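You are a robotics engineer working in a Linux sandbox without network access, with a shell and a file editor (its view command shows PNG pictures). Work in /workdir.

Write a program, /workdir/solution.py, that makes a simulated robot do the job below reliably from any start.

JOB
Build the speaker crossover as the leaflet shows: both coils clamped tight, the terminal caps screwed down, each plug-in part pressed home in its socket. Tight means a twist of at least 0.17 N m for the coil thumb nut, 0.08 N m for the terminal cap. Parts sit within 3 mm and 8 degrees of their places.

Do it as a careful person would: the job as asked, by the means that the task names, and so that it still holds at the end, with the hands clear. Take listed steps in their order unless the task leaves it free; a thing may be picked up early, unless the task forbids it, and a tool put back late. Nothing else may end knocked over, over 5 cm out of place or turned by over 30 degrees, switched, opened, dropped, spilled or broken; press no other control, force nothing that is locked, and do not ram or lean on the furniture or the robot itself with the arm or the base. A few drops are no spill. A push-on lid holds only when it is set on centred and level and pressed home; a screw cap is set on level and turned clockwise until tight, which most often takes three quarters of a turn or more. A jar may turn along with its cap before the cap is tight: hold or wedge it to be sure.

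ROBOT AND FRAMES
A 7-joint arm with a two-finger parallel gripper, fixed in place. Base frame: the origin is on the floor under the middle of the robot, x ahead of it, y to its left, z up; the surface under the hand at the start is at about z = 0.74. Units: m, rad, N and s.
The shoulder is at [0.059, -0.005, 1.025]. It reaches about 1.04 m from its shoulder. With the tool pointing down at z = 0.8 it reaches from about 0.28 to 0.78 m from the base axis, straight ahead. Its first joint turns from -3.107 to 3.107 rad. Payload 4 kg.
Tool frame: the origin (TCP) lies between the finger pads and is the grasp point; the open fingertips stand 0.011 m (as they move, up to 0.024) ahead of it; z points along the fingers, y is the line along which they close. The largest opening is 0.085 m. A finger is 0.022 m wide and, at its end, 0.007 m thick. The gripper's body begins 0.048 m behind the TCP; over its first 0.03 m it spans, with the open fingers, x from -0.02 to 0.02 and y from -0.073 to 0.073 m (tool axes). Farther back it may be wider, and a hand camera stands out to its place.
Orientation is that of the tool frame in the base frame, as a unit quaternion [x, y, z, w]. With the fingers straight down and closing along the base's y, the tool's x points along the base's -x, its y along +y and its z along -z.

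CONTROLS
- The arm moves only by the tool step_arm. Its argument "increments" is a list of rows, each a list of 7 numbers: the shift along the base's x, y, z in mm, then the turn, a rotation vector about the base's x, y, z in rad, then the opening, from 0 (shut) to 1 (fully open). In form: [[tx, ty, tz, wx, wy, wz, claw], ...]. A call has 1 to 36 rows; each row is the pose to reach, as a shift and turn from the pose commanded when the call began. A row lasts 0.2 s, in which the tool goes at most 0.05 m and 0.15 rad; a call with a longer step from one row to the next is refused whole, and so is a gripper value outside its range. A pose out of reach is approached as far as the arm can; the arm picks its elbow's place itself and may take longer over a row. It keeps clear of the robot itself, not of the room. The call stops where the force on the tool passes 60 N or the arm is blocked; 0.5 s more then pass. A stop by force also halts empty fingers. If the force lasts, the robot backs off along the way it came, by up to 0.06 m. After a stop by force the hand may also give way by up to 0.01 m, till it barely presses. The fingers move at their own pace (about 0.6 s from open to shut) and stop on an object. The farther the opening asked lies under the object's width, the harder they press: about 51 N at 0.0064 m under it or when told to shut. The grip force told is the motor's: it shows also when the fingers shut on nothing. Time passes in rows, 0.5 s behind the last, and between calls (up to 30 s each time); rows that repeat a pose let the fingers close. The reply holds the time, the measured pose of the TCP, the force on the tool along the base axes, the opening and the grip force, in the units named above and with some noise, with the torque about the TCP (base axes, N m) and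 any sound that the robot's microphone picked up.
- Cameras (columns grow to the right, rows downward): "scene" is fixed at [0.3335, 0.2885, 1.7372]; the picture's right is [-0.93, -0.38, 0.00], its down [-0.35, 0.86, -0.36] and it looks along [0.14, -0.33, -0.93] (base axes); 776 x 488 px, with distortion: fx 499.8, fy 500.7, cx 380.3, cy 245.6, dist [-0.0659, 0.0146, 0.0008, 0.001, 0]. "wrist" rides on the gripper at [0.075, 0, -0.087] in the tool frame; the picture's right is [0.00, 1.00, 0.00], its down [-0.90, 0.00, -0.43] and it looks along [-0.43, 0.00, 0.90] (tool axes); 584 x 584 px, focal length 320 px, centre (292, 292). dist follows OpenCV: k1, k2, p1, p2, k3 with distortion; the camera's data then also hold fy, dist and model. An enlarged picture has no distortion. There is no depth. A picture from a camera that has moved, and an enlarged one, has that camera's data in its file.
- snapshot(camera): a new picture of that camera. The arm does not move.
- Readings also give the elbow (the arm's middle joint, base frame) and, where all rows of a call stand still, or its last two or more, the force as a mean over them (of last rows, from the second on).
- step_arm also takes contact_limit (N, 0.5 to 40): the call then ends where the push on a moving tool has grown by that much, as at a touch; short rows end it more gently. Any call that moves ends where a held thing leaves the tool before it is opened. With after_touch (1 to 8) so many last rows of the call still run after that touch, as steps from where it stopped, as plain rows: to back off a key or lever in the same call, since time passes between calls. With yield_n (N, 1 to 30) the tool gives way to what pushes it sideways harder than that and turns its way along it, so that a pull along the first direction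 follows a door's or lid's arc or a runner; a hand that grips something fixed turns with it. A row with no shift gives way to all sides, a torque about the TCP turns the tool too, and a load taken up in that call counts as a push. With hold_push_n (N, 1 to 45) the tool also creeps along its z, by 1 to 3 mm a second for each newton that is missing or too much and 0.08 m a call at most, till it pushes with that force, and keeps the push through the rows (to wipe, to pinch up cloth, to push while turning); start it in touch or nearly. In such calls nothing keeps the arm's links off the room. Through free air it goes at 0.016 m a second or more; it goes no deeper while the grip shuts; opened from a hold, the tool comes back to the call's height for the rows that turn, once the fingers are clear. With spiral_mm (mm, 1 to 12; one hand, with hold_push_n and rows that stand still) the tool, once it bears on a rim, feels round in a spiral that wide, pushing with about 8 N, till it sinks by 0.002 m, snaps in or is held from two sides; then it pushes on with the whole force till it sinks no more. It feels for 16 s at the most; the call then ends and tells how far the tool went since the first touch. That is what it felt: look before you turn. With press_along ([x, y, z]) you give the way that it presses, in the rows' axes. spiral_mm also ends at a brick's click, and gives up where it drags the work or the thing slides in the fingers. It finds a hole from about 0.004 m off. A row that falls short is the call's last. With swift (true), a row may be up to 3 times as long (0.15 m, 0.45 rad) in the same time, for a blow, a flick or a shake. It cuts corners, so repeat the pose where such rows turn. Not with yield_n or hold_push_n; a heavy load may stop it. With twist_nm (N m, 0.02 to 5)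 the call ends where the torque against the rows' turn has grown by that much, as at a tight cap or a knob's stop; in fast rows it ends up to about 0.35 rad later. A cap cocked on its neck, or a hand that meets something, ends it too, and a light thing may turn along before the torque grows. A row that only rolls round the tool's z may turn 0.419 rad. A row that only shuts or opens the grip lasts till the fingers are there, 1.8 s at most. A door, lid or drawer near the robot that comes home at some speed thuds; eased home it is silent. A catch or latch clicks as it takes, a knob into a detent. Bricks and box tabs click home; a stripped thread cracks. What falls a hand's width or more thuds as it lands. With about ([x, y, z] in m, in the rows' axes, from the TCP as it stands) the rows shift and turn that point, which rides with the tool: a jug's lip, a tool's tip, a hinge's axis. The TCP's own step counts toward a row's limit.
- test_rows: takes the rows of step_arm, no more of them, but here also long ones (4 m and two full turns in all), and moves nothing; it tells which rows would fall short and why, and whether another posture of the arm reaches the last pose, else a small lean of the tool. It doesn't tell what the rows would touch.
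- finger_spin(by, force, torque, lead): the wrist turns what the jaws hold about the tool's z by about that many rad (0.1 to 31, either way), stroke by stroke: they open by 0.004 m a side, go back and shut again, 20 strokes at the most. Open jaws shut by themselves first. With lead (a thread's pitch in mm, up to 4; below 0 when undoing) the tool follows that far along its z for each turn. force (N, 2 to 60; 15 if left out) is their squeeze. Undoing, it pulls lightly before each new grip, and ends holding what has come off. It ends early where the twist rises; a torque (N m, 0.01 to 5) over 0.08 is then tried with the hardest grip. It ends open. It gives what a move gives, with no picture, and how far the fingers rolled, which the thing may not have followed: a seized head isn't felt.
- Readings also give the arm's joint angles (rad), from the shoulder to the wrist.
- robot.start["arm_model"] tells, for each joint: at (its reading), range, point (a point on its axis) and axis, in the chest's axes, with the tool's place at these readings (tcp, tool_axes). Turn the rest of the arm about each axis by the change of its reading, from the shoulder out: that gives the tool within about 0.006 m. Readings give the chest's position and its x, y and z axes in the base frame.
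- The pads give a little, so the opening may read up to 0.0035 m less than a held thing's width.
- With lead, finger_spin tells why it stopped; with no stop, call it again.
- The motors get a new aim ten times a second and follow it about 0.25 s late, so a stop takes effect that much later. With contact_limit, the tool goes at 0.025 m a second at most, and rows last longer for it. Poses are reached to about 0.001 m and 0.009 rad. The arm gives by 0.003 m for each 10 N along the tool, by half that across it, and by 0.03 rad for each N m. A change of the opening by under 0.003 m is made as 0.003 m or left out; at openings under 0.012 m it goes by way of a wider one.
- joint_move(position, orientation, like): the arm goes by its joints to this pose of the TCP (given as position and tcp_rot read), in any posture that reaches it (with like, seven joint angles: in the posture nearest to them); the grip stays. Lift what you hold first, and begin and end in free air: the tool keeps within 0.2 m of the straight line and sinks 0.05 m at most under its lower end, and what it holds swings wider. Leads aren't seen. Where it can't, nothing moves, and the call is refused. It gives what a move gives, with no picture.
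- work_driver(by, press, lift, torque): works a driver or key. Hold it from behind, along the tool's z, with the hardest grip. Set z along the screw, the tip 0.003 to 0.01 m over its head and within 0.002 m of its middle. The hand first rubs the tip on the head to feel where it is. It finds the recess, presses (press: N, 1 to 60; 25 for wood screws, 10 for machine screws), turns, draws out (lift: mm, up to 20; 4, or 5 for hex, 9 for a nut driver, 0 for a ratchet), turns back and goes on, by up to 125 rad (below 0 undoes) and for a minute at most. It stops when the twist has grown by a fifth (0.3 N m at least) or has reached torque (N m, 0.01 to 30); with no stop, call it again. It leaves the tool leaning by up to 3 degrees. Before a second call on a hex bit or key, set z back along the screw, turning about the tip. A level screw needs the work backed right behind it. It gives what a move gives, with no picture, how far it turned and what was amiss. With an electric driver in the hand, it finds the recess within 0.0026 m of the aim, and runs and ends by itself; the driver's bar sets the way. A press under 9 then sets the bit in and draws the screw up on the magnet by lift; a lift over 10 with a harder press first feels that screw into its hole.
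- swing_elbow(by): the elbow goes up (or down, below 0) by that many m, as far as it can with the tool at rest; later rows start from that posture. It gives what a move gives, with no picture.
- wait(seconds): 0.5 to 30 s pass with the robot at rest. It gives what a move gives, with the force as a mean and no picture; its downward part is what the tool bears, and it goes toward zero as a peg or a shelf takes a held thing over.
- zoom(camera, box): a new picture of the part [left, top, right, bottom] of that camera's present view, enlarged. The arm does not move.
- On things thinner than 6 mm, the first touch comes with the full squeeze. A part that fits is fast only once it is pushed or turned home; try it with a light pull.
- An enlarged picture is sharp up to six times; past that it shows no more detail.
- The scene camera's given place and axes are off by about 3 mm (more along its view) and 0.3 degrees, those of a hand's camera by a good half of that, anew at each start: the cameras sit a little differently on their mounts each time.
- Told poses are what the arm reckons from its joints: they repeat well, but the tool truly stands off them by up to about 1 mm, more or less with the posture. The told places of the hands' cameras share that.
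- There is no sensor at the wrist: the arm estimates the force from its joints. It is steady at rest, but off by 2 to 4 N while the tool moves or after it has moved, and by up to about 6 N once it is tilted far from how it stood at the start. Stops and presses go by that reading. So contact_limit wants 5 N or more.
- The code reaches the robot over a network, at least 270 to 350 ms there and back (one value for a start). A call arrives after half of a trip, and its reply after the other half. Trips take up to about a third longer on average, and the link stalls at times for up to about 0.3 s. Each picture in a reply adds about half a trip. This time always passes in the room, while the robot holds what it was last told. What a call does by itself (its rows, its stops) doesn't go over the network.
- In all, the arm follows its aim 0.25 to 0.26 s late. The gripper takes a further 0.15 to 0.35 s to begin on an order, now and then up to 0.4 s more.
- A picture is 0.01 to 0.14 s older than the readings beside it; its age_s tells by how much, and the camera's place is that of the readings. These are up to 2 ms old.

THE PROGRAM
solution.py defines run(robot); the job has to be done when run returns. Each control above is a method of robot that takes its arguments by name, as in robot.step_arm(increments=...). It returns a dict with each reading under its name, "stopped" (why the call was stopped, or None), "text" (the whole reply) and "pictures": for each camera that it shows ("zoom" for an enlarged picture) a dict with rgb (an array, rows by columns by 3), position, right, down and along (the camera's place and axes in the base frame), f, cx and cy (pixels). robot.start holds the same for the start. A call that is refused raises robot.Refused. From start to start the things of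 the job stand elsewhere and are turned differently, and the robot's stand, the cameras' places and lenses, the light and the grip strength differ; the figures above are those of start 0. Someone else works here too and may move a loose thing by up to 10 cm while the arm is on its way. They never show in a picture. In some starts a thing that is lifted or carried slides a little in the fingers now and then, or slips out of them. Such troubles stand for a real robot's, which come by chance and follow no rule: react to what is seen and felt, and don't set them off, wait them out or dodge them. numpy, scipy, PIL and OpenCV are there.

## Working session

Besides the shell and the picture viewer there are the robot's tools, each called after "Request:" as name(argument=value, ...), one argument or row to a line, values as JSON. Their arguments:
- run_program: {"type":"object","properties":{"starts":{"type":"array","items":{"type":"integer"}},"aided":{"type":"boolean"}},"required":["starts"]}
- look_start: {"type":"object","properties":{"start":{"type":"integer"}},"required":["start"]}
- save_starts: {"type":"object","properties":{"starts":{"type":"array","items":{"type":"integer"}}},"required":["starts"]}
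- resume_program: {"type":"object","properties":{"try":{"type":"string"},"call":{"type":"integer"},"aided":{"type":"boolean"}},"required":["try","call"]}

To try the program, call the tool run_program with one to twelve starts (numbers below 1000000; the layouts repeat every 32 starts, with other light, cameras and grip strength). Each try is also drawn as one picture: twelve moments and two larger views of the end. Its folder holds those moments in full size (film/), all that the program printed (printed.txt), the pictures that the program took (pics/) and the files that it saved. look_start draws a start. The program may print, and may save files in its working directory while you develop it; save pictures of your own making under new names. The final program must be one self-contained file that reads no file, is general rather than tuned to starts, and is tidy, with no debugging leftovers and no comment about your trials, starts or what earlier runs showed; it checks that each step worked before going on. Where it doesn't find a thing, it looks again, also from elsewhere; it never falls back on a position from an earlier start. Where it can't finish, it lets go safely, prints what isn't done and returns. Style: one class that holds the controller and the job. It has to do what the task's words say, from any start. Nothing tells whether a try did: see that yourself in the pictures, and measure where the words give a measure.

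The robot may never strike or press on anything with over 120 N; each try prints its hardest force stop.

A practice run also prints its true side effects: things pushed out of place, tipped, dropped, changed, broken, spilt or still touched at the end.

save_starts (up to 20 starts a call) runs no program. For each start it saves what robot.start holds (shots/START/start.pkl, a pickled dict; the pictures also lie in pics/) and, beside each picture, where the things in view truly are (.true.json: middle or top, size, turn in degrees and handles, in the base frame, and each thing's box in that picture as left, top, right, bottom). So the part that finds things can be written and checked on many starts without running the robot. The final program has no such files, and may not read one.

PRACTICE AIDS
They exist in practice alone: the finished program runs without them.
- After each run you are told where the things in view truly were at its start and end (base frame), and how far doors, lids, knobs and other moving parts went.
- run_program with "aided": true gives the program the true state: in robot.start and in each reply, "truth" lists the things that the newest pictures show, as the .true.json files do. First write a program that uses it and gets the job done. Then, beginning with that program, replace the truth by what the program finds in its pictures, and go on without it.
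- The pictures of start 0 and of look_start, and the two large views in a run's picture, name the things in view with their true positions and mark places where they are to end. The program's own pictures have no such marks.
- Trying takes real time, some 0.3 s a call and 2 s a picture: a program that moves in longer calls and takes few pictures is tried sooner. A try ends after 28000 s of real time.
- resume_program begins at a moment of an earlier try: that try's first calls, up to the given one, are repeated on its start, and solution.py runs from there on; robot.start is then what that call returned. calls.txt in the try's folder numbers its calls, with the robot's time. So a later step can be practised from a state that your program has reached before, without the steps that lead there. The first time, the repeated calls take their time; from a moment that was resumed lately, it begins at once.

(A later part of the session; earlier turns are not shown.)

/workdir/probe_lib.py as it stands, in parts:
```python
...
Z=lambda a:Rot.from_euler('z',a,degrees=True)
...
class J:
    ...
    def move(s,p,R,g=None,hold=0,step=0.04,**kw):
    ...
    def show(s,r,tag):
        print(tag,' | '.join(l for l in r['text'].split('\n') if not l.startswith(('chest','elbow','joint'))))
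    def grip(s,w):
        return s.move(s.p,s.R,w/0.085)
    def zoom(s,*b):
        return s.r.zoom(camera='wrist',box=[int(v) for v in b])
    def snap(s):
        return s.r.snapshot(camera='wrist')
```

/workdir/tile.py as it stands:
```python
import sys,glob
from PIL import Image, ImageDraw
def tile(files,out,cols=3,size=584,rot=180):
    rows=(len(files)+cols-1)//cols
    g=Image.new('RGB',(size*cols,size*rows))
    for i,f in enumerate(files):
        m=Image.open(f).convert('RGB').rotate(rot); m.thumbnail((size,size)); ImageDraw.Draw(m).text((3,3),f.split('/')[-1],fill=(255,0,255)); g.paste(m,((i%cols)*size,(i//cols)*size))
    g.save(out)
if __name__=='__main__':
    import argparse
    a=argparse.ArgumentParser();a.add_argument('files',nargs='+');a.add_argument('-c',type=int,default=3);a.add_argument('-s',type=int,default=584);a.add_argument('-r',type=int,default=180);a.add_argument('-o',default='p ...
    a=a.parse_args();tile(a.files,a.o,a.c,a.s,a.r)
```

View /workdir/pics/a.png

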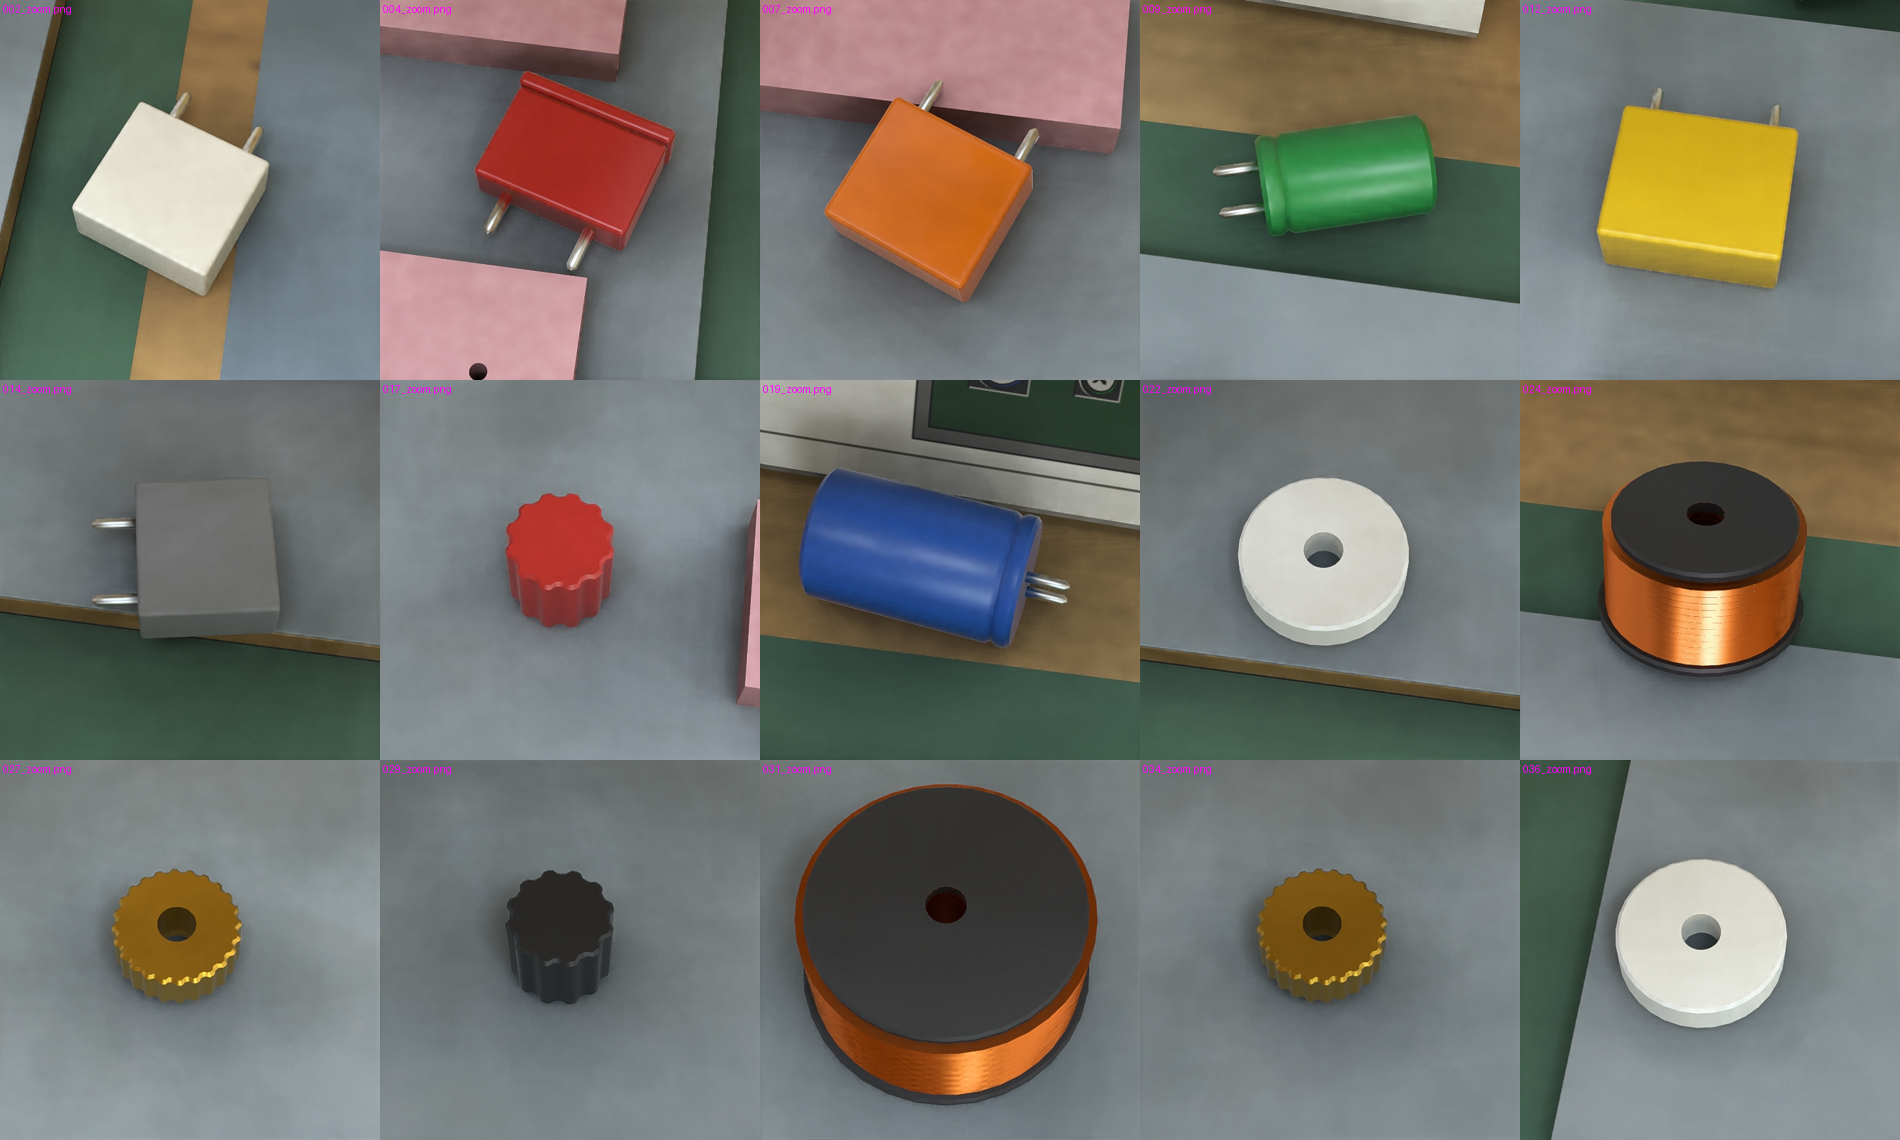

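```bash
cd /workdir; cat >> probe_lib.py <<'EOF'
def tip(w): return 0.0105+np.sqrt(0.0571**2-(w/2-0.0049)**2)-0.043
def BD(u,v,z):
    return np.array([0.55444,-0.00783,z])+Z(-98).apply([u/1000,v/1000,0])
def proj(pic,P):
    d=np.array(P)-pic['position']; z=d@pic['along']
    return np.array([pic['cx']+pic['f']*(d@pic['right'])/z, pic['cy']+pic['f']*(d@pic['down'])/z])
def look(j,c,h=60):
    R=j.R
    cam={'position':j.p+R.apply([0.075,0,-0.087]),'right':R.apply([0,1,0]),'down':R.apply([-.903,0,-.4296]),'along':R.apply([-.4296,0,.903]),'f':319.6,'cx':292,'cy':292}
    q=np.clip(proj(cam,c),h,584-h)
    return j.zoom(q[0]-h,q[1]-h,q[0]+h,q[1]+h)
def truth(r,*names):
    for t in r.get('truth',[]):
        if any(n in t['name'] for n in names): print('   T',t['name'],t['centre'],t['yaw'],t['tilt'],t['foot_top_z'])
EOF
cat probe_lib.py > solution.py; cat >> solution.py <<'EOF'
def run(robot):
    j=J(robot); R=Z(82)*D
    for w in (0.0,0.03,0.055):
        j.move([0.47,0.22,0.749+tip(w)+0.02],R,w/0.085,hold=3)
        j.move([0.47,0.22,0.749+tip(w)+0.003],R,hold=1)
        r=j.move([0.47,0.22,0.749+tip(w)-0.004],R,step=0.0007,contact_limit=6)
        print('tip',w,tip(w),r['position'][2]-0.749); j.show(robot.wait(seconds=0.5),'wait')
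        j.move([0.47,0.22,0.749+tip(w)+0.02],R)
    def carry(c,w,clear,stud,top,base,name):
        j.move([*c,0.86],R,(w+0.014)/0.085)
        z=0.749+clear+tip(w)
        j.move([*c,z],R,hold=1); j.grip(w-0.0064); 
        j.move([*c,0.86],R)
        p=BD(*stud,top+clear*0+0.004+z-0.749)
        j.move([*p[:2],0.86],R); j.move(p,R,hold=1)
        truth(look(j,BD(*stud,top),90),name)
        return z-0.749
    h=carry((0.635,0.247),0.052,0.010,(-80,32),0.805,0.76,'large')
    r=j.move(BD(-80,32,0.757+h),R,step=0.004,contact_limit=8); print('foot',r['position'][2]-h)
    j.grip(0.064); j.move(j.p+[0,0,0.06],R); truth(look(j,BD(-80,32,0.79),90),'large')
    h=carry((0.572,0.323),0.030,0.0015,(-80,32),0.805,0.76,'disc')
    r=j.move(BD(-80,32,0.782+h),R,step=0.004,contact_limit=8); print('foot',r['position'][2]-h)
    j.grip(0.04); j.move(j.p+[0,0,0.05],R); truth(look(j,BD(-80,32,0.79),90),'disc')
    h=carry((0.432,0.276),0.022,0.003,(-80,32),0.805,0.76,'nut')
    r=j.move(BD(-80,32,0.795+h),R,step=0.002,contact_limit=6); print('foot',r['position'][2]-h)
    truth(look(j,BD(-80,32,0.80),70),'nut')
    for i in range(3):
        t=time.time()
        r=robot.finger_spin(by=20,force=20,torque=0.25,lead=1.0); j.show(r,'spin %.0f'%(time.time()-t)); print({k:v for k,v in r.items() if k not in('text','truth')})
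        j.p=np.array(r['position']); j.R=Rot.from_quat(r['tcp_rot'])
        truth(look(j,BD(-80,32,0.80),70),'nut')
EOF
```

```text
(no output)
```

Request:
run_program(
  starts=[0],
  aided=true,
)

```text
start 0: the program ran to its end; ended at 261 s after 52 calls; force stops 0; side effects: none; picture: runs/007_start0/film.png
truly, at the start (base frame, m): large copper coil middle [0.635, 0.247, 0.762], turned 157.0 degrees; coil clamp disc middle [0.572, 0.323, 0.753], turned 9.0 degrees; small copper coil middle [0.701, 0.129, 0.757], turned 11.0 degrees; coil clamp disc middle [0.365, 0.123, 0.753], turned -20.0 degrees; coil thumb nut middle [0.422, 0.158, 0.755], turned 3.0 degrees; coil thumb nut middle [0.432, 0.276, 0.755], turned 4.0 degrees; terminal cap middle [0.395, -0.113, 0.758], turned -135.0 degrees; terminal cap middle [0.543, 0.217, 0.758], turned 73.0 degrees; bass capacitor middle [0.703, -0.096, 0.753], turned -16.0 degrees; midrange capacitor middle [0.66, -0.217, 0.749], turned 9.0 degrees; film capacitor middle [0.604, -0.188, 0.756], turned -99.0 degrees; cement resistor middle [0.389, -0.367, 0.745], turned -118.0 degrees; cement resistor middle [0.316, -0.161, 0.754], turned 3.0 degrees; speaker relay middle [0.338, -0.28, 0.758], turned -121.0 degrees; speaker fuse middle [0.483, -0.324, 0.754], turned 65.0 degrees; grey job board middle [0.5, 0.0, 0.749], turned -98.0 degrees
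truly, at the end (base frame, m): large copper coil middle [0.598, 0.067, 0.774], turned 158.0 degrees; coil clamp disc middle [0.597, 0.068, 0.791], turned 5.0 degrees; small copper coil middle [0.701, 0.129, 0.757], turned 11.0 degrees; coil clamp disc middle [0.365, 0.123, 0.753], turned -20.0 degrees; coil thumb nut middle [0.422, 0.158, 0.755], turned 3.0 degrees; coil thumb nut middle [0.597, 0.067, 0.801], turned -2.0 degrees; terminal cap middle [0.543, 0.217, 0.758], turned 73.0 degrees; midrange capacitor middle [0.66, -0.217, 0.749], turned 9.0 degrees; film capacitor middle [0.604, -0.188, 0.756], turned -99.0 degrees; speaker fuse middle [0.483, -0.324, 0.754], turned 65.0 degrees; crossover board middle [0.554, -0.007, 0.777], turned -98.0 degrees; grey job board middle [0.5, 0.0, 0.749], turned -98.0 degrees; crossover leaflet middle [0.828, -0.06, 0.873], turned -101.0 degrees
wrist_force': [-0.2, -0.4, -0.1], 'mean force': [-0.14, -0.64, 0.02], 'wrist_torque': [0.12, -0.08, 0.05], 'width': 0.0324, 'gripper_force': 0.1, 'joint angles': [0.543, 0.873, 0.78, 1.482, -0.675, 1.065, -2.892], 'elbow': [0.3421, 0.162, 1.2921], 'chest position': [0.0002, -0.0001, 1.0248], 'chest axes': [[1.0, 0.0, 0.0], [0.0, 1.0, 0.0], [0.0, 0.0, 1.0]], 'fingers rolled': 14.137, 'strokes': 6, 'pictures': {}}
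   T coil thumb nut [0.422, 0.158, 0.755] 3.0 0 [0.749, 0.761]
   T coil thumb nut [0.597, 0.067, 0.805] -85.0 0 [0.799, 0.811]
spin 121 time: 208.7 | position: [0.5966, 0.0678, 0.8245] | tcp_rot: [0.074, 0.997, -0.002, 0.006] | wrist_force: [2.6, 0.0, 1.2] | mean force: [2.57, 0.01, 1.04] | wrist_torque: [0.13, 0.18, 0.09] | width: 0.0324 | gripper_force: 0.0 | fingers rolled: 15.708 | strokes: 6
{'stopped': None, 'time': 208.7, 'position': [0.5966, 0.0678, 0.8245], 'tcp_rot': [0.074, 0.997, -0.002, 0.006], 'wrist_force': [2.6, 0.0, 1.2], 'mean force': [2.57, 0.01, 1.04], 'wrist_torque': [0.13, 0.18, 0.09], 'width': 0.0324, 'gripper_force': 0.0, 'joint angles': [0.576, 0.883, 0.819, 1.497, -0.698, 1.058, -2.887], 'elbow': [0.339, 0.172, 1.288], 'chest position': [0.0002, -0.0001, 1.0248], 'chest axes': [[1.0, 0.0, 0.0], [0.0, 1.0, 0.0], [0.0, 0.0, 1.0]], 'fingers rolled': 15.708, 'strokes': 6, 'pictures': {}}
   T coil thumb nut [0.422, 0.158, 0.755] 3.0 0 [0.749, 0.761]
   T coil thumb nut [0.597, 0.067, 0.802] 95.0 0 [0.796, 0.808]
spin 86 time: 260.2 | position: [0.5969, 0.067, 0.8245] | tcp_rot: [0.907, -0.42, 0.006, -0.005] | wrist_force: [1.6, 1.9, 0.5] | mean force: [1.65, 2.15, 0.58] | wrist_torque: [-0.21, 0.13, 0.03] | width: 0.0328 | gripper_force: 0.0 | fingers rolled: 7.854 | strokes: 5 | stopped: the twist at the wrist rose to the torque asked for
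{'stopped': 'the twist at the wrist rose to the torque asked for', 'time': 260.2, 'position': [0.5969, 0.067, 0.8245], 'tcp_rot': [0.907, -0.42, 0.006, -0.005], 'wrist_force': [1.6, 1.9, 0.5], 'mean force': [1.65, 2.15, 0.58], 'wrist_torque': [-0.21, 0.13, 0.03], 'width': 0.0328, 'gripper_force': 0.0, 'joint angles': [0.246, 0.764, 0.215, 1.487, -0.194, 0.895, -0.838], 'elbow': [0.3449, 0.066, 1.328], 'chest position': [0.0002, -0.0001, 1.0248], 'chest axes': [[1.0, 0.0, 0.0], [0.0, 1.0, 0.0], [0.0, 0.0, 1.0]], 'fingers rolled': 7.854, 'strokes': 5, 'pictures': {}}
   T coil thumb nut [0.422, 0.158, 0.755] 3.0 0 [0.749, 0.761]
   T coil thumb nut [0.597, 0.067, 0.801] -2.0 0 [0.795, 0.807]
```

```bash
cd /workdir; d=$(ls -d runs/* | tail -1); grep -v "^move" $d/printed.txt | cut -c1-900; grep -i "stop" $d/printed.txt | grep ^move| cut -c1-400; python3 tile.py $(ls $d/pics/*zoom.png | head -15) -c 5 -s 380
```

```text
tip 0.0 0.024389366317441083 0.02400000000000002
wait time: 9.4 | position: [0.4702, 0.2204, 0.773] | tcp_rot: [-0.655, 0.756, -0.001, -0.002] | wrist_force: [0.8, 1.6, 0.3] | mean force: [0.54, 1.3, 0.43] | wrist_torque: [-0.18, -0.12, 0.2] | width: 0.0 | gripper_force: 41.3
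tip 0.03 0.023699644126987135 0.023900000000000032
wait time: 18.3 | position: [0.47, 0.2202, 0.7729] | tcp_rot: [-0.655, 0.756, -0.001, -0.002] | wrist_force: [0.9, 0.7, 0.0] | mean force: [0.88, 0.72, 0.33] | wrist_torque: [-0.14, -0.1, 0.15] | width: 0.03 | gripper_force: 0.0
tip 0.055 0.019937105183257392 0.020299999999999985
wait time: 26.5 | position: [0.4701, 0.2199, 0.7693] | tcp_rot: [-0.655, 0.756, -0.001, -0.002] | wrist_force: [0.9, -0.5, 2.9] | mean force: [0.85, -0.56, 2.74] | wrist_torque: [-0.03, 0.16, 0.1] | width: 0.0548 | gripper_force: 0.2
   T large copper coil [0.597, 0.067, 0.822] 157.0 0 [0.809, 0.835]
foot 0.760841541673358
   T large copper coil [0.598, 0.067, 0.774] 158.0 0 [0.761, 0.787]
   T coil clamp disc [0.597, 0.068, 0.816] 6.0 0 [0.812, 0.82]
   T coil clamp disc [0.365, 0.123, 0.753] -20.0 0 [0.749, 0.757]
foot 0.7854003558730129
   T coil clamp disc [0.597, 0.068, 0.791] 5.0 0 [0.787, 0.795]
   T coil clamp disc [0.365, 0.123, 0.753] -20.0 0 [0.749, 0.757]
   T coil thumb nut [0.422, 0.158, 0.755] 3.0 0 [0.749, 0.761]
   T coil thumb nut [0.596, 0.067, 0.815] 4.0 0 [0.809, 0.821]
foot 0.8003267668702936
   T coil thumb nut [0.422, 0.158, 0.755] 3.0 0 [0.749, 0.761]
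   T coil thumb nut [0.597, 0.067, 0.807] 4.0 0 [0.801, 0.813]
spin 102 time: 136.9 | position: [0.5975, 0.0673, 0.8259] | tcp_rot: [0.071, 0.997, 0.004, 0.0] | wrist_force: [-0.2, -0.4, -0.1] | mean force: [-0.14, -0.64, 0.02] | wrist_torque: [0.12, -0.08, 0.05] | width: 0.0324 | gripper_force: 0.1 | fingers rolled: 14.137 | strokes: 6
{'stopped': None, 'time': 136.9, 'position': [0.5975, 0.0673, 0.8259], 'tcp_rot': [0.071, 0.997, 0.004, 0.0], 'wrist_force': [-0.2, -0.4, -0.1], 'mean force': [-0.14, -0.64, 0.02], 'wrist_torque': [0.12, -0.08, 0.05], 'width': 0.0324, 'gripper_force': 0.1, 'joint angles': [0.543, 0.873, 0.78, 1.482, -0.675, 1.065, -2.892], 'elbow': [0.3421, 0.162, 1.2921], 'chest position': [0.0002, -0.0001, 1.0248], 'chest axes': [[1.0, 0.0, 0.0], [0.0, 1.0, 0.0], [0.0, 0.0, 1.0]], 'fingers rolled': 14.137, 'strokes': 6, 'pictures': {}}
   T coil thumb nut [0.422, 0.158, 0.755] 3.0 0 [0.749, 0.761]
   T coil thumb nut [0.597, 0.067, 0.805] -85.0 0 [0.799, 0.811]
spin 121 time: 208.7 | position: [0.5966, 0.0678, 0.8245] | tcp_rot: [0.074, 0.997, -0.002, 0.006] | wrist_force: [2.6, 0.0, 1.2] | mean force: [2.57, 0.01, 1.04] | wrist_torque: [0.13, 0.18, 0.09] | width: 0.0324 | gripper_force: 0.0 | fingers rolled: 15.708 | strokes: 6
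{'stopped': None, 'time': 208.7, 'position': [0.5966, 0.0678, 0.8245], 'tcp_rot': [0.074, 0.997, -0.002, 0.006], 'wrist_force': [2.6, 0.0, 1.2], 'mean force': [2.57, 0.01, 1.04], 'wrist_torque': [0.13, 0.18, 0.09], 'width': 0.0324, 'gripper_force': 0.0, 'joint angles': [0.576, 0.883, 0.819, 1.497, -0.698, 1.058, -2.887], 'elbow': [0.339, 0.172, 1.288], 'chest position': [0.0002, -0.0001, 1.0248], 'chest axes': [[1.0, 0.0, 0.0], [0.0, 1.0, 0.0], [0.0, 0.0, 1.0]], 'fingers rolled': 15.708, 'strokes': 6, 'pictures': {}}
   T coil thumb nut [0.422, 0.158, 0.755] 3.0 0 [0.749, 0.761]
   T coil thumb nut [0.597, 0.067, 0.802] 95.0 0 [0.796, 0.808]
spin 86 time: 260.2 | position: [0.5969, 0.067, 0.8245] | tcp_rot: [0.907, -0.42, 0.006, -0.005] | wrist_force: [1.6, 1.9, 0.5] | mean force: [1.65, 2.15, 0.58] | wrist_torque: [-0.21, 0.13, 0.03] | width: 0.0328 | gripper_force: 0.0 | fingers rolled: 7.854 | strokes: 5 | stopped: the twist at the wrist rose to the torque asked for
{'stopped': 'the twist at the wrist rose to the torque asked for', 'time': 260.2, 'position': [0.5969, 0.067, 0.8245], 'tcp_rot': [0.907, -0.42, 0.006, -0.005], 'wrist_force': [1.6, 1.9, 0.5], 'mean force': [1.65, 2.15, 0.58], 'wrist_torque': [-0.21, 0.13, 0.03], 'width': 0.0328, 'gripper_force': 0.0, 'joint angles': [0.246, 0.764, 0.215, 1.487, -0.194, 0.895, -0.838], 'elbow': [0.3449, 0.066, 1.328], 'chest position': [0.0002, -0.0001, 1.0248], 'chest axes': [[1.0, 0.0, 0.0], [0.0, 1.0, 0.0], [0.0, 0.0, 1.0]], 'fingers rolled': 7.854, 'strokes': 5, 'pictures': {}}
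   T coil thumb nut [0.422, 0.158, 0.755] 3.0 0 [0.749, 0.761]
   T coil thumb nut [0.597, 0.067, 0.801] -2.0 0 [0.795, 0.807]
move time: 8.0 | position: [0.4699, 0.2203, 0.773] | tcp_rot: [-0.655, 0.756, -0.001, -0.002] | wrist_force: [0.3, 1.1, 0.8] | wrist_torque: [-0.14, -0.12, 0.21] | width: 0.0 | gripper_force: 41.2 | stopped in row 10: the force on the tool changed by as much as was asked; the commanded pose now lies on the row's line, as far along as the tool got
move time: 17.0 | position: [0.4699, 0.2202, 0.7729] | tcp_rot: [-0.655, 0.756, -0.001, -0.002] | wrist_force: [0.7, 0.6, 0.6] | wrist_torque: [-0.15, -0.1, 0.15] | width: 0.03 | gripper_force: 0.0 | stopped in row 10: the force on the tool changed by as much as was asked; the commanded pose now lies on the row's line, as far along as the tool got
move time: 25.2 | position: [0.47, 0.2199, 0.7693] | tcp_rot: [-0.655, 0.756, -0.001, -0.002] | wrist_force: [1.1, -0.7, 2.8] | wrist_torque: [0.01, 0.17, 0.11] | width: 0.0548 | gripper_force: 0.0 | stopped in row 10: the force on the tool changed by as much as was asked; the commanded pose now lies on the row's line, as far along as the tool got
move time: 41.8 | position: [0.598, 0.067, 0.7914] | tcp_rot: [-0.655, 0.755, -0.001, -0.001] | wrist_force: [-0.1, 1.0, -1.6] | wrist_torque: [-0.17, 0.05, 0.14] | width: 0.052 | gripper_force: 44.6 | stopped in row 13: the force on the tool changed by as much as was asked; the commanded pose now lies on the row's line, as far along as the tool got
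move time: 76.4 | position: [0.5969, 0.0667, 0.8276] | tcp_rot: [-0.655, 0.755, 0.0, -0.001] | wrist_force: [1.6, -0.2, 1.9] | wrist_torque: [0.09, 0.2, 0.11] | width: 0.0216 | gripper_force: 39.3 | stopped in row 7: the force on the tool changed by as much as was asked; the commanded pose now lies on the row's line, as far along as the tool got
```

View /workdir/pics/a.png

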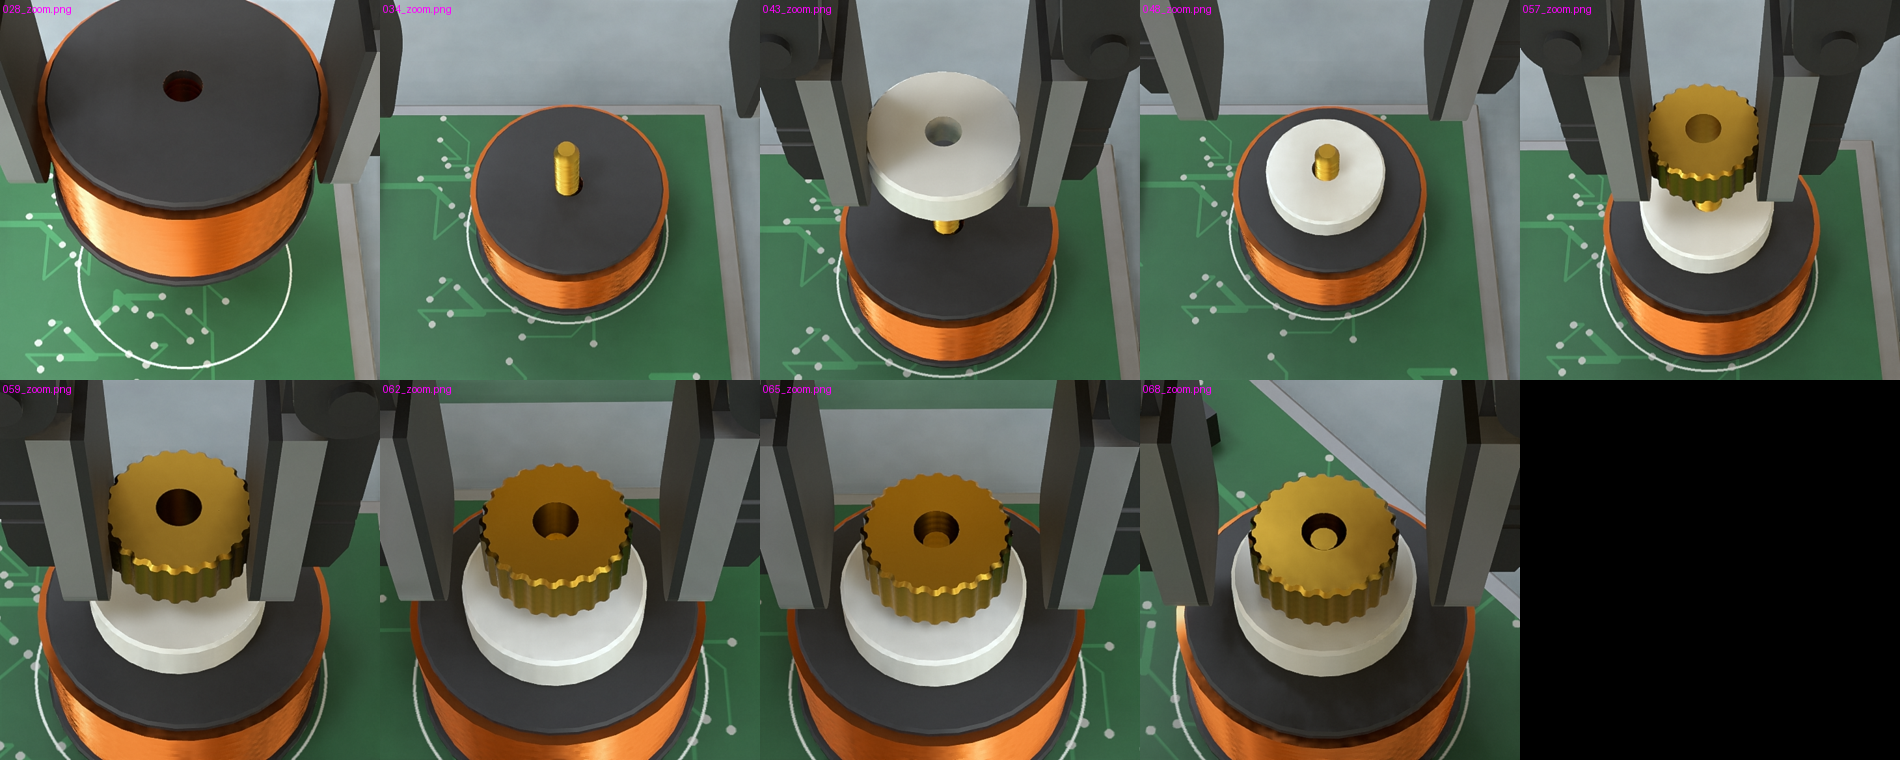

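```bash
cd /workdir
tail -12 runs/007_start0/calls.txt | cut -c1-200
cat probe_lib.py > solution.py; cat >> solution.py <<'EOF'
def run(robot):
    j=J(robot); j.g=(0.022-0.0064)/0.085
    j.R=Z(82)*D
    print(robot.start['text'])
    def roll(a,dz,g,n=None,**kw):
        n=n or int(abs(a)/0.41)+1
        rows=[[0,0,dz*(i+1)/n,0,0,-a*(i+1)/n,g] for i in range(n)]
        t=time.time(); r=robot.step_arm(increments=rows,**kw)
        j.show(r,'roll %.1f rt %.1f j7 %.2f'%(a,time.time()-t,r['joint angles'][6])); print('     ',r['joint angles']); return r
    def grip(w):
        t=time.time();r=robot.step_arm(increments=[[0,0,0,0,0,0,w/0.085]]); j.show(r,'grip rt %.1f'%(time.time()-t)); return r
    j7=robot.start['joint angles'][6]
    W=0.0195;O=0.030
    grip(O); r=roll(-2.8-j7 if 0 else -(j7+2.7),0,O/0.085)
    print('sign check',j7,r['joint angles'][6])
    for k in range(8):
        grip(W)
        r=roll(5.4,-5.4/6.283,W/0.085,twist_nm=0.12)
        grip(O)
        stop=r['stopped']
        r=roll(-(r['joint angles'][6]+2.7),0,O/0.085)
        if stop: break
    truth(j.snap(),'nut')
    grip(0.015)
    for k in range(12):
        r=roll(0.04,0,0.015/0.085,n=2)
    grip(O)
    truth(j.snap(),'nut')
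EOF
```

```text
41 70.1 s step_arm
42 72.3 s step_arm
43 73.6 s step_arm
44 74.0 s zoom
45 76.4 s step_arm
46 76.7 s zoom
47 136.9 s finger_spin
48 137.3 s zoom
49 208.7 s finger_spin
50 209.1 s zoom
51 260.2 s finger_spin
52 260.6 s zoom
```

```bash
cd /workdir; sed -i 's/r=roll(-2.8-j7 if 0 else -(j7+2.7),0,O\/0.085)/r=roll(j7-2.7,0,O\/0.085)/; s/r=roll(-(r\[.joint angles.\]\[6\]+2.7),0,O\/0.085)/r=roll(r["joint angles"][6]-2.7,0,O\/0.085)/' solution.py; sed -i "s/j7=robot.start\['joint angles'\]\[6\]/j7=robot.start['joint angles'][6]/" solution.py; tail -18 solution.py
```

```text
        t=time.time();r=robot.step_arm(increments=[[0,0,0,0,0,0,w/0.085]]); j.show(r,'grip rt %.1f'%(time.time()-t)); return r
    j7=robot.start['joint angles'][6]
    W=0.0195;O=0.030
    grip(O); r=roll(j7-2.7,0,O/0.085)
    print('sign check',j7,r['joint angles'][6])
    for k in range(8):
        grip(W)
        r=roll(5.4,-5.4/6.283,W/0.085,twist_nm=0.12)
        grip(O)
        stop=r['stopped']
        r=roll(r["joint angles"][6]-2.7,0,O/0.085)
        if stop: break
    truth(j.snap(),'nut')
    grip(0.015)
    for k in range(12):
        r=roll(0.04,0,0.015/0.085,n=2)
    grip(O)
    truth(j.snap(),'nut')
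```

Request:
resume_program(
  try="007_start0",
  call=45,
  aided=true,
)

```text
start 0: the program ran to its end; ended at 112 s after 22 calls; force stops 0; side effects: none; picture: runs/008_start0/film.png
truly, at the start (base frame, m): large copper coil middle [0.635, 0.247, 0.762], turned 157.0 degrees; coil clamp disc middle [0.572, 0.323, 0.753], turned 9.0 degrees; small copper coil middle [0.701, 0.129, 0.757], turned 11.0 degrees; coil clamp disc middle [0.365, 0.123, 0.753], turned -20.0 degrees; coil thumb nut middle [0.422, 0.158, 0.755], turned 3.0 degrees; coil thumb nut middle [0.432, 0.276, 0.755], turned 4.0 degrees; terminal cap middle [0.395, -0.113, 0.758], turned -135.0 degrees; terminal cap middle [0.543, 0.217, 0.758], turned 73.0 degrees; bass capacitor middle [0.703, -0.096, 0.753], turned -16.0 degrees; midrange capacitor middle [0.66, -0.217, 0.749], turned 9.0 degrees; film capacitor middle [0.604, -0.188, 0.756], turned -99.0 degrees; cement resistor middle [0.389, -0.367, 0.745], turned -118.0 degrees; cement resistor middle [0.316, -0.161, 0.754], turned 3.0 degrees; speaker relay middle [0.338, -0.28, 0.758], turned -121.0 degrees; speaker fuse middle [0.483, -0.324, 0.754], turned 65.0 degrees; grey job board middle [0.5, 0.0, 0.749], turned -98.0 degrees
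truly, at the end (base frame, m): large copper coil middle [0.598, 0.067, 0.774], turned 158.0 degrees; coil clamp disc middle [0.597, 0.068, 0.791], turned 5.0 degrees; small copper coil middle [0.701, 0.129, 0.757], turned 11.0 degrees; coil clamp disc middle [0.365, 0.123, 0.753], turned -20.0 degrees; coil thumb nut middle [0.422, 0.158, 0.755], turned 3.0 degrees; coil thumb nut middle [0.597, 0.067, 0.806], turned -144.0 degrees; terminal cap middle [0.395, -0.113, 0.758], turned -135.0 degrees; terminal cap middle [0.543, 0.217, 0.758], turned 73.0 degrees; bass capacitor middle [0.703, -0.096, 0.753], turned -16.0 degrees; film capacitor middle [0.604, -0.188, 0.756], turned -99.0 degrees; cement resistor middle [0.389, -0.367, 0.745], turned -118.0 degrees; cement resistor middle [0.316, -0.161, 0.754], turned 3.0 degrees; speaker relay middle [0.338, -0.28, 0.758], turned -121.0 degrees; speaker fuse middle [0.483, -0.324, 0.754], turned 65.0 degrees; crossover board middle [0.554, -0.007, 0.777], turned -98.0 degrees; grey job board middle [0.5, 0.0, 0.749], turned -98.0 degrees
] | tcp_rot: [0.21, 0.978, -0.001, -0.001] | wrist_force: [1.4, 0.2, 1.1] | wrist_torque: [-0.18, 0.04, 0.22] | width: 0.0216 | gripper_force: 44.3
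      [-0.403, 1.07, -1.112, 1.431, 0.977, 1.248, 1.908]
roll 0.0 rt 3.2 j7 1.87 time: 101.9 | position: [0.5969, 0.0677, 0.8273] | tcp_rot: [0.23, 0.973, -0.001, -0.001] | wrist_force: [1.8, 1.4, 0.6] | wrist_torque: [-0.02, 0.24, 0.09] | width: 0.0216 | gripper_force: 44.1
      [-0.401, 1.065, -1.103, 1.431, 0.97, 1.243, 1.873]
roll 0.0 rt 2.9 j7 1.84 time: 103.2 | position: [0.5969, 0.0678, 0.8273] | tcp_rot: [0.249, 0.969, -0.001, -0.001] | wrist_force: [1.4, 1.4, 0.8] | wrist_torque: [-0.12, 0.34, -0.02] | width: 0.0216 | gripper_force: 44.4
      [-0.398, 1.061, -1.096, 1.431, 0.963, 1.237, 1.836]
roll 0.0 rt 2.9 j7 1.80 time: 104.5 | position: [0.5969, 0.0678, 0.8273] | tcp_rot: [0.271, 0.962, -0.001, -0.001] | wrist_force: [1.4, 1.5, 0.7] | wrist_torque: [-0.17, 0.16, -0.02] | width: 0.0216 | gripper_force: 44.6
      [-0.396, 1.056, -1.086, 1.431, 0.955, 1.232, 1.796]
roll 0.0 rt 2.9 j7 1.76 time: 105.7 | position: [0.597, 0.0678, 0.8273] | tcp_rot: [0.289, 0.957, 0.0, -0.001] | wrist_force: [1.2, 0.2, 0.8] | wrist_torque: [0.09, -0.06, -0.04] | width: 0.0216 | gripper_force: 44.8
      [-0.394, 1.052, -1.079, 1.431, 0.948, 1.227, 1.763]
roll 0.0 rt 3.0 j7 1.72 time: 107.0 | position: [0.597, 0.0678, 0.8273] | tcp_rot: [0.311, 0.951, -0.001, -0.001] | wrist_force: [0.2, 0.5, 1.0] | wrist_torque: [-0.09, -0.08, -0.01] | width: 0.0216 | gripper_force: 45.0
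      [-0.391, 1.047, -1.07, 1.431, 0.941, 1.222, 1.723]
roll 0.0 rt 3.1 j7 1.69 time: 108.3 | position: [0.597, 0.0678, 0.8273] | tcp_rot: [0.328, 0.945, 0.0, -0.001] | wrist_force: [1.5, 0.7, 0.9] | wrist_torque: [0.0, 0.1, 0.0] | width: 0.0216 | gripper_force: 44.6
      [-0.389, 1.044, -1.061, 1.431, 0.934, 1.216, 1.688]
roll 0.0 rt 3.1 j7 1.64 time: 109.6 | position: [0.597, 0.0678, 0.8273] | tcp_rot: [0.347, 0.938, 0.0, -0.001] | wrist_force: [1.4, 1.0, 0.8] | wrist_torque: [-0.22, 0.23, 0.12] | width: 0.0216 | gripper_force: 44.3
      [-0.393, 1.051, -1.077, 1.431, 0.946, 1.225, 1.642]
grip rt 2.3 time: 111.0 | position: [0.5972, 0.0674, 0.8272] | tcp_rot: [0.347, 0.938, 0.0, -0.001] | wrist_force: [1.3, 0.4, 0.5] | mean force: [1.32, 0.89, 0.59] | wrist_torque: [-0.08, 0.16, 0.03] | width: 0.0304 | gripper_force: 0.0
   T coil thumb nut [0.422, 0.158, 0.755] 3.0 0 [0.749, 0.761]
   T coil thumb nut [0.597, 0.067, 0.806] -144.0 0 [0.8, 0.812]
```

```bash
cd /workdir; d=$(ls -d runs/* | tail -1); cat $d/printed.txt | sed 's/tcp_rot: //;s/position: //;s/wrist_//g;s/gripper_//' | cut -c1-260 | grep -v "^      "
```

```text
time: 76.4
[0.5971, 0.0669, 0.8277]
[-0.655, 0.755, -0.001, -0.001]
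force: [1.6, -0.2, 1.9]
torque: [0.09, 0.2, 0.11]
width: 0.0216
force: 40.0
joint angles: [0.23, 0.768, 0.188, 1.463, -0.161, 0.927, -1.709]
elbow: [0.347, 0.062, 1.3268]
joints allow a turn about the tool's z of: [1.92, -5.585]
chest [0.0002, -0.0001, 1.0248]
chest axes: [[1.0, 0.0, 0.0], [0.0, 1.0, 0.0], [0.0, 0.0, 1.0]]
stopped in row 7: the force on the tool changed by as much as was asked; the commanded pose now lies on the row's line, as far along as the tool got
grip rt 2.3 time: 77.8 | [0.597, 0.0669, 0.8277] | [-0.655, 0.755, -0.001, -0.001] | force: [1.5, -0.1, 1.7] | mean force: [1.47, -0.28, 1.77] | torque: [0.05, 0.21, 0.11] | width: 0.0304 | force: 0.2
roll -4.4 rt 3.3 j7 1.80 time: 82.6 | [0.597, 0.0664, 0.8272] | [0.22, 0.976, 0.001, -0.001] | force: [0.6, 0.9, -0.8] | torque: [-0.2, 0.09, -0.03] | width: 0.0304 | force: 0.0
sign check -1.709 1.803
grip rt 2.7 time: 84.2 | [0.5971, 0.0674, 0.8278] | [0.219, 0.976, 0.002, 0.0] | force: [2.7, 3.3, -1.1] | mean force: [1.7, 2.16, -0.97] | torque: [-0.2, 0.11, -0.02] | width: 0.0216 | force: 18.2
roll 5.4 rt 11.7 j7 0.36 time: 87.9 | [0.5973, 0.0674, 0.827] | [0.96, 0.279, 0.001, -0.001] | force: [2.9, 1.0, -1.2] | torque: [0.11, 0.2, -0.1] | width: 0.0216 | force: 18.2 | stopped in row 6: the torque grew by the amount asked; the commanded pose is now 
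grip rt 2.4 time: 89.4 | [0.5973, 0.0674, 0.827] | [0.959, 0.284, 0.001, -0.001] | force: [2.6, -0.1, -1.0] | mean force: [2.63, 0.1, -1.06] | torque: [0.01, 0.33, -0.02] | width: 0.03 | force: 0.0
roll -2.3 rt 2.1 j7 2.09 time: 92.2 | [0.5969, 0.0672, 0.827] | [0.111, 0.994, 0.0, -0.001] | force: [1.8, 0.0, 0.0] | torque: [0.04, 0.24, -0.04] | width: 0.03 | force: 0.1
   T coil thumb nut [0.422, 0.158, 0.755] 3.0 0 [0.749, 0.761]
   T coil thumb nut [0.597, 0.067, 0.807] -116.0 0 [0.801, 0.813]
grip rt 2.4 time: 94.3 | [0.5969, 0.0676, 0.8273] | [0.112, 0.994, -0.001, -0.001] | force: [1.9, 0.0, 0.3] | mean force: [1.81, 0.14, 0.11] | torque: [0.1, 0.18, 0.01] | width: 0.0216 | force: 44.8
roll 0.0 rt 3.0 j7 2.05 time: 95.6 | [0.5969, 0.0676, 0.8273] | [0.134, 0.991, -0.001, -0.001] | force: [2.7, 0.5, -0.3] | torque: [-0.17, 0.22, 0.06] | width: 0.0216 | force: 43.5
roll 0.0 rt 3.2 j7 2.01 time: 96.8 | [0.5969, 0.0677, 0.8273] | [0.153, 0.988, -0.001, -0.001] | force: [1.9, 1.2, 0.4] | torque: [-0.09, 0.28, 0.04] | width: 0.0216 | force: 44.2
roll 0.0 rt 2.8 j7 1.98 time: 98.1 | [0.5969, 0.0677, 0.8273] | [0.172, 0.985, -0.001, -0.001] | force: [1.7, 0.8, 0.9] | torque: [-0.05, 0.26, -0.06] | width: 0.0216 | force: 45.1
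roll 0.0 rt 2.9 j7 1.94 time: 99.4 | [0.5969, 0.0677, 0.8273] | [0.192, 0.981, -0.001, -0.001] | force: [0.8, 0.4, 1.1] | torque: [-0.12, -0.02, 0.01] | width: 0.0216 | force: 45.0
roll 0.0 rt 3.1 j7 1.91 time: 100.7 | [0.5969, 0.0677, 0.8273] | [0.21, 0.978, -0.001, -0.001] | force: [1.4, 0.2, 1.1] | torque: [-0.18, 0.04, 0.22] | width: 0.0216 | force: 44.3
roll 0.0 rt 3.2 j7 1.87 time: 101.9 | [0.5969, 0.0677, 0.8273] | [0.23, 0.973, -0.001, -0.001] | force: [1.8, 1.4, 0.6] | torque: [-0.02, 0.24, 0.09] | width: 0.0216 | force: 44.1
roll 0.0 rt 2.9 j7 1.84 time: 103.2 | [0.5969, 0.0678, 0.8273] | [0.249, 0.969, -0.001, -0.001] | force: [1.4, 1.4, 0.8] | torque: [-0.12, 0.34, -0.02] | width: 0.0216 | force: 44.4
roll 0.0 rt 2.9 j7 1.80 time: 104.5 | [0.5969, 0.0678, 0.8273] | [0.271, 0.962, -0.001, -0.001] | force: [1.4, 1.5, 0.7] | torque: [-0.17, 0.16, -0.02] | width: 0.0216 | force: 44.6
roll 0.0 rt 2.9 j7 1.76 time: 105.7 | [0.597, 0.0678, 0.8273] | [0.289, 0.957, 0.0, -0.001] | force: [1.2, 0.2, 0.8] | torque: [0.09, -0.06, -0.04] | width: 0.0216 | force: 44.8
roll 0.0 rt 3.0 j7 1.72 time: 107.0 | [0.597, 0.0678, 0.8273] | [0.311, 0.951, -0.001, -0.001] | force: [0.2, 0.5, 1.0] | torque: [-0.09, -0.08, -0.01] | width: 0.0216 | force: 45.0
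roll 0.0 rt 3.1 j7 1.69 time: 108.3 | [0.597, 0.0678, 0.8273] | [0.328, 0.945, 0.0, -0.001] | force: [1.5, 0.7, 0.9] | torque: [0.0, 0.1, 0.0] | width: 0.0216 | force: 44.6
roll 0.0 rt 3.1 j7 1.64 time: 109.6 | [0.597, 0.0678, 0.8273] | [0.347, 0.938, 0.0, -0.001] | force: [1.4, 1.0, 0.8] | torque: [-0.22, 0.23, 0.12] | width: 0.0216 | force: 44.3
grip rt 2.3 time: 111.0 | [0.5972, 0.0674, 0.8272] | [0.347, 0.938, 0.0, -0.001] | force: [1.3, 0.4, 0.5] | mean force: [1.32, 0.89, 0.59] | torque: [-0.08, 0.16, 0.03] | width: 0.0304 | force: 0.0
   T coil thumb nut [0.422, 0.158, 0.755] 3.0 0 [0.749, 0.761]
   T coil thumb nut [0.597, 0.067, 0.806] -144.0 0 [0.8, 0.812]
```

Request:
save_starts(
  starts=[12,13,14,15,16,17,18,19,20,21],
)

```text
shots/12: start.pkl, pics/000_scene.true.json, pics/000_wrist.true.json
shots/13: start.pkl, pics/000_scene.true.json, pics/000_wrist.true.json
shots/14: start.pkl, pics/000_scene.true.json, pics/000_wrist.true.json
shots/15: start.pkl, pics/000_scene.true.json, pics/000_wrist.true.json
shots/16: start.pkl, pics/000_scene.true.json, pics/000_wrist.true.json
shots/17: start.pkl, pics/000_scene.true.json, pics/000_wrist.true.json
shots/18: start.pkl, pics/000_scene.true.json, pics/000_wrist.true.json
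shots/19: start.pkl, pics/000_scene.true.json, pics/000_wrist.true.json
shots/20: start.pkl, pics/000_scene.true.json, pics/000_wrist.true.json
shots/21: start.pkl, pics/000_scene.true.json, pics/000_wrist.true.json
```

```bash
cd /workdir
python3 - <<'EOF'
import json,pickle,numpy as np
from PIL import Image
ims=[]
for s in range(22):
    t=json.load(open(f'shots/{s}/pics/000_scene.true.json'))['things']+json.load(open(f'shots/{s}/pics/000_wrist.true.json'))['things']
    t=list({str(x['centre'])+x['name']:x for x in t}.values())
    d=pickle.load(open(f'shots/{s}/start.pkl','rb'))
    b=[x for x in t if 'board' in x['name'] or 'leaf' in x['name']]
    P=[x for x in t if any(k in x['name'] for k in('capac','resis','relay','fuse','coil','cap'))]
    print('---',s,len(P),[(x['name'][:11],x['centre'][:2],x.get('yaw')) for x in b], 'maxr', max(round(float(np.hypot(*x['centre'][:2])),3) for x in P),'minr', min(round(float(np.hypot(*x['centre'][:2])),3) for x in P))
    if s<12: continue
    for x in P:
        plug=any(k in x['name'] for k in('capac','resis','relay','fuse'))
        if (plug and abs(x['tilt']-90)>2) or (not plug and x['tilt']>0) or x['foot_top_z'][0]>0.751:
            print('  ',x['name'],x['centre'],x['yaw'],x['tilt'],x['foot_top_z'])
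    ims.append(Image.fromarray(d['pictures']['scene']['rgb']).resize((620,390)))
g=Image.new('RGB',(620*3,390*4))
for i,m in enumerate(ims): g.paste(m,((i%3)*620,(i//3)*390))
g.save('pics/a.png')
EOF
```

```text
--- 0 15 [('grey job bo', [0.5, 0.0], -98.0)] maxr 0.713 minr 0.355
--- 1 15 [('grey job bo', [0.547, 0.154], -95.0)] maxr 0.833 minr 0.354
--- 2 15 [] maxr 0.853 minr 0.369
--- 3 15 [('grey job bo', [0.551, 0.13], -97.0)] maxr 0.844 minr 0.387
--- 4 15 [('grey job bo', [0.523, 0.178], -81.0)] maxr 0.795 minr 0.407
--- 5 15 [('grey job bo', [0.558, 0.176], -79.0)] maxr 0.801 minr 0.414
--- 6 15 [('grey job bo', [0.436, 0.27], -76.0)] maxr 0.796 minr 0.324
--- 7 15 [('crossover b', [0.52, 0.197], -80.0)] maxr 0.773 minr 0.393
--- 8 15 [('grey job bo', [0.542, 0.05], -93.0)] maxr 0.801 minr 0.387
--- 9 15 [('grey job bo', [0.581, 0.094], -102.0)] maxr 0.892 minr 0.406
--- 10 15 [('grey job bo', [0.323, 0.421], -47.0)] maxr 0.796 minr 0.378
--- 11 15 [] maxr 0.75 minr 0.321
--- 12 15 [('grey job bo', [0.474, 0.28], -78.0)] maxr 0.757 minr 0.372
--- 13 15 [('grey job bo', [0.473, 0.148], -81.0)] maxr 0.748 minr 0.366
   coil clamp disc [0.541, 0.517, 0.751] -17.0 32 [0.737, 0.765]
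   terminal cap [0.408, 0.512, 0.749] -177.0 90 [0.738, 0.759]
   film capacitor [0.68, -0.034, 0.755] 60.0 106 [0.74, 0.77]
--- 14 15 [('grey job bo', [0.637, 0.103], -92.0)] maxr 0.917 minr 0.464
   large copper coil [0.827, 0.382, 0.76] 148.0 17 [0.737, 0.783]
   cement resistor [0.525, -0.253, 0.748] -7.0 100 [0.74, 0.757]
--- 15 15 [('grey job bo', [0.528, 0.003], -102.0)] maxr 0.767 minr 0.357
   large copper coil [0.745, 0.181, 0.76] 48.0 18 [0.737, 0.784]
--- 16 15 [('crossover b', [0.597, 0.074], -99.0)] maxr 0.8 minr 0.366
   coil clamp disc [0.363, 0.117, 0.749] 164.0 20 [0.739, 0.758]
   midrange capacitor [0.693, -0.094, 0.756] -40.0 115 [0.738, 0.774]
   speaker fuse [0.565, -0.278, 0.752] -11.0 120 [0.74, 0.765]
--- 17 15 [('grey job bo', [0.533, 0.208], -92.0)] maxr 0.811 minr 0.368
   coil clamp disc [0.576, 0.571, 0.748] 14.0 18 [0.739, 0.758]
   small copper coil [0.715, 0.124, 0.756] 150.0 17 [0.738, 0.774]
   bass capacitor [0.712, 0.296, 0.76] 27.0 110 [0.737, 0.782]
--- 18 15 [('grey job bo', [0.565, 0.013], -103.0)] maxr 0.84 minr 0.356
   large copper coil [0.804, 0.243, 0.759] 93.0 14 [0.738, 0.779]
   small copper coil [0.74, -0.022, 0.757] 0.0 22 [0.739, 0.776]
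   terminal cap [0.355, -0.021, 0.749] 74.0 90 [0.736, 0.761]
--- 19 15 [('grey job bo', [0.52, 0.072], -91.0)] maxr 0.761 minr 0.354
   bass capacitor [0.622, -0.095, 0.764] 1.0 95 [0.749, 0.778]
   speaker relay [0.537, -0.252, 0.758] 86.0 98 [0.749, 0.767]
   speaker fuse [0.342, -0.091, 0.752] -56.0 105 [0.74, 0.764]
--- 20 15 [('crossover b', [0.597, 0.253], -44.0)] maxr 0.868 minr 0.407
   cement resistor [0.561, -0.032, 0.752] -24.0 110 [0.74, 0.765]
--- 21 15 [('grey job bo', [0.508, 0.16], -82.0)] maxr 0.777 minr 0.368
   film capacitor [0.57, 0.007, 0.758] -119.0 96 [0.749, 0.767]
   speaker relay [0.361, -0.07, 0.753] -157.0 96 [0.74, 0.766]
```

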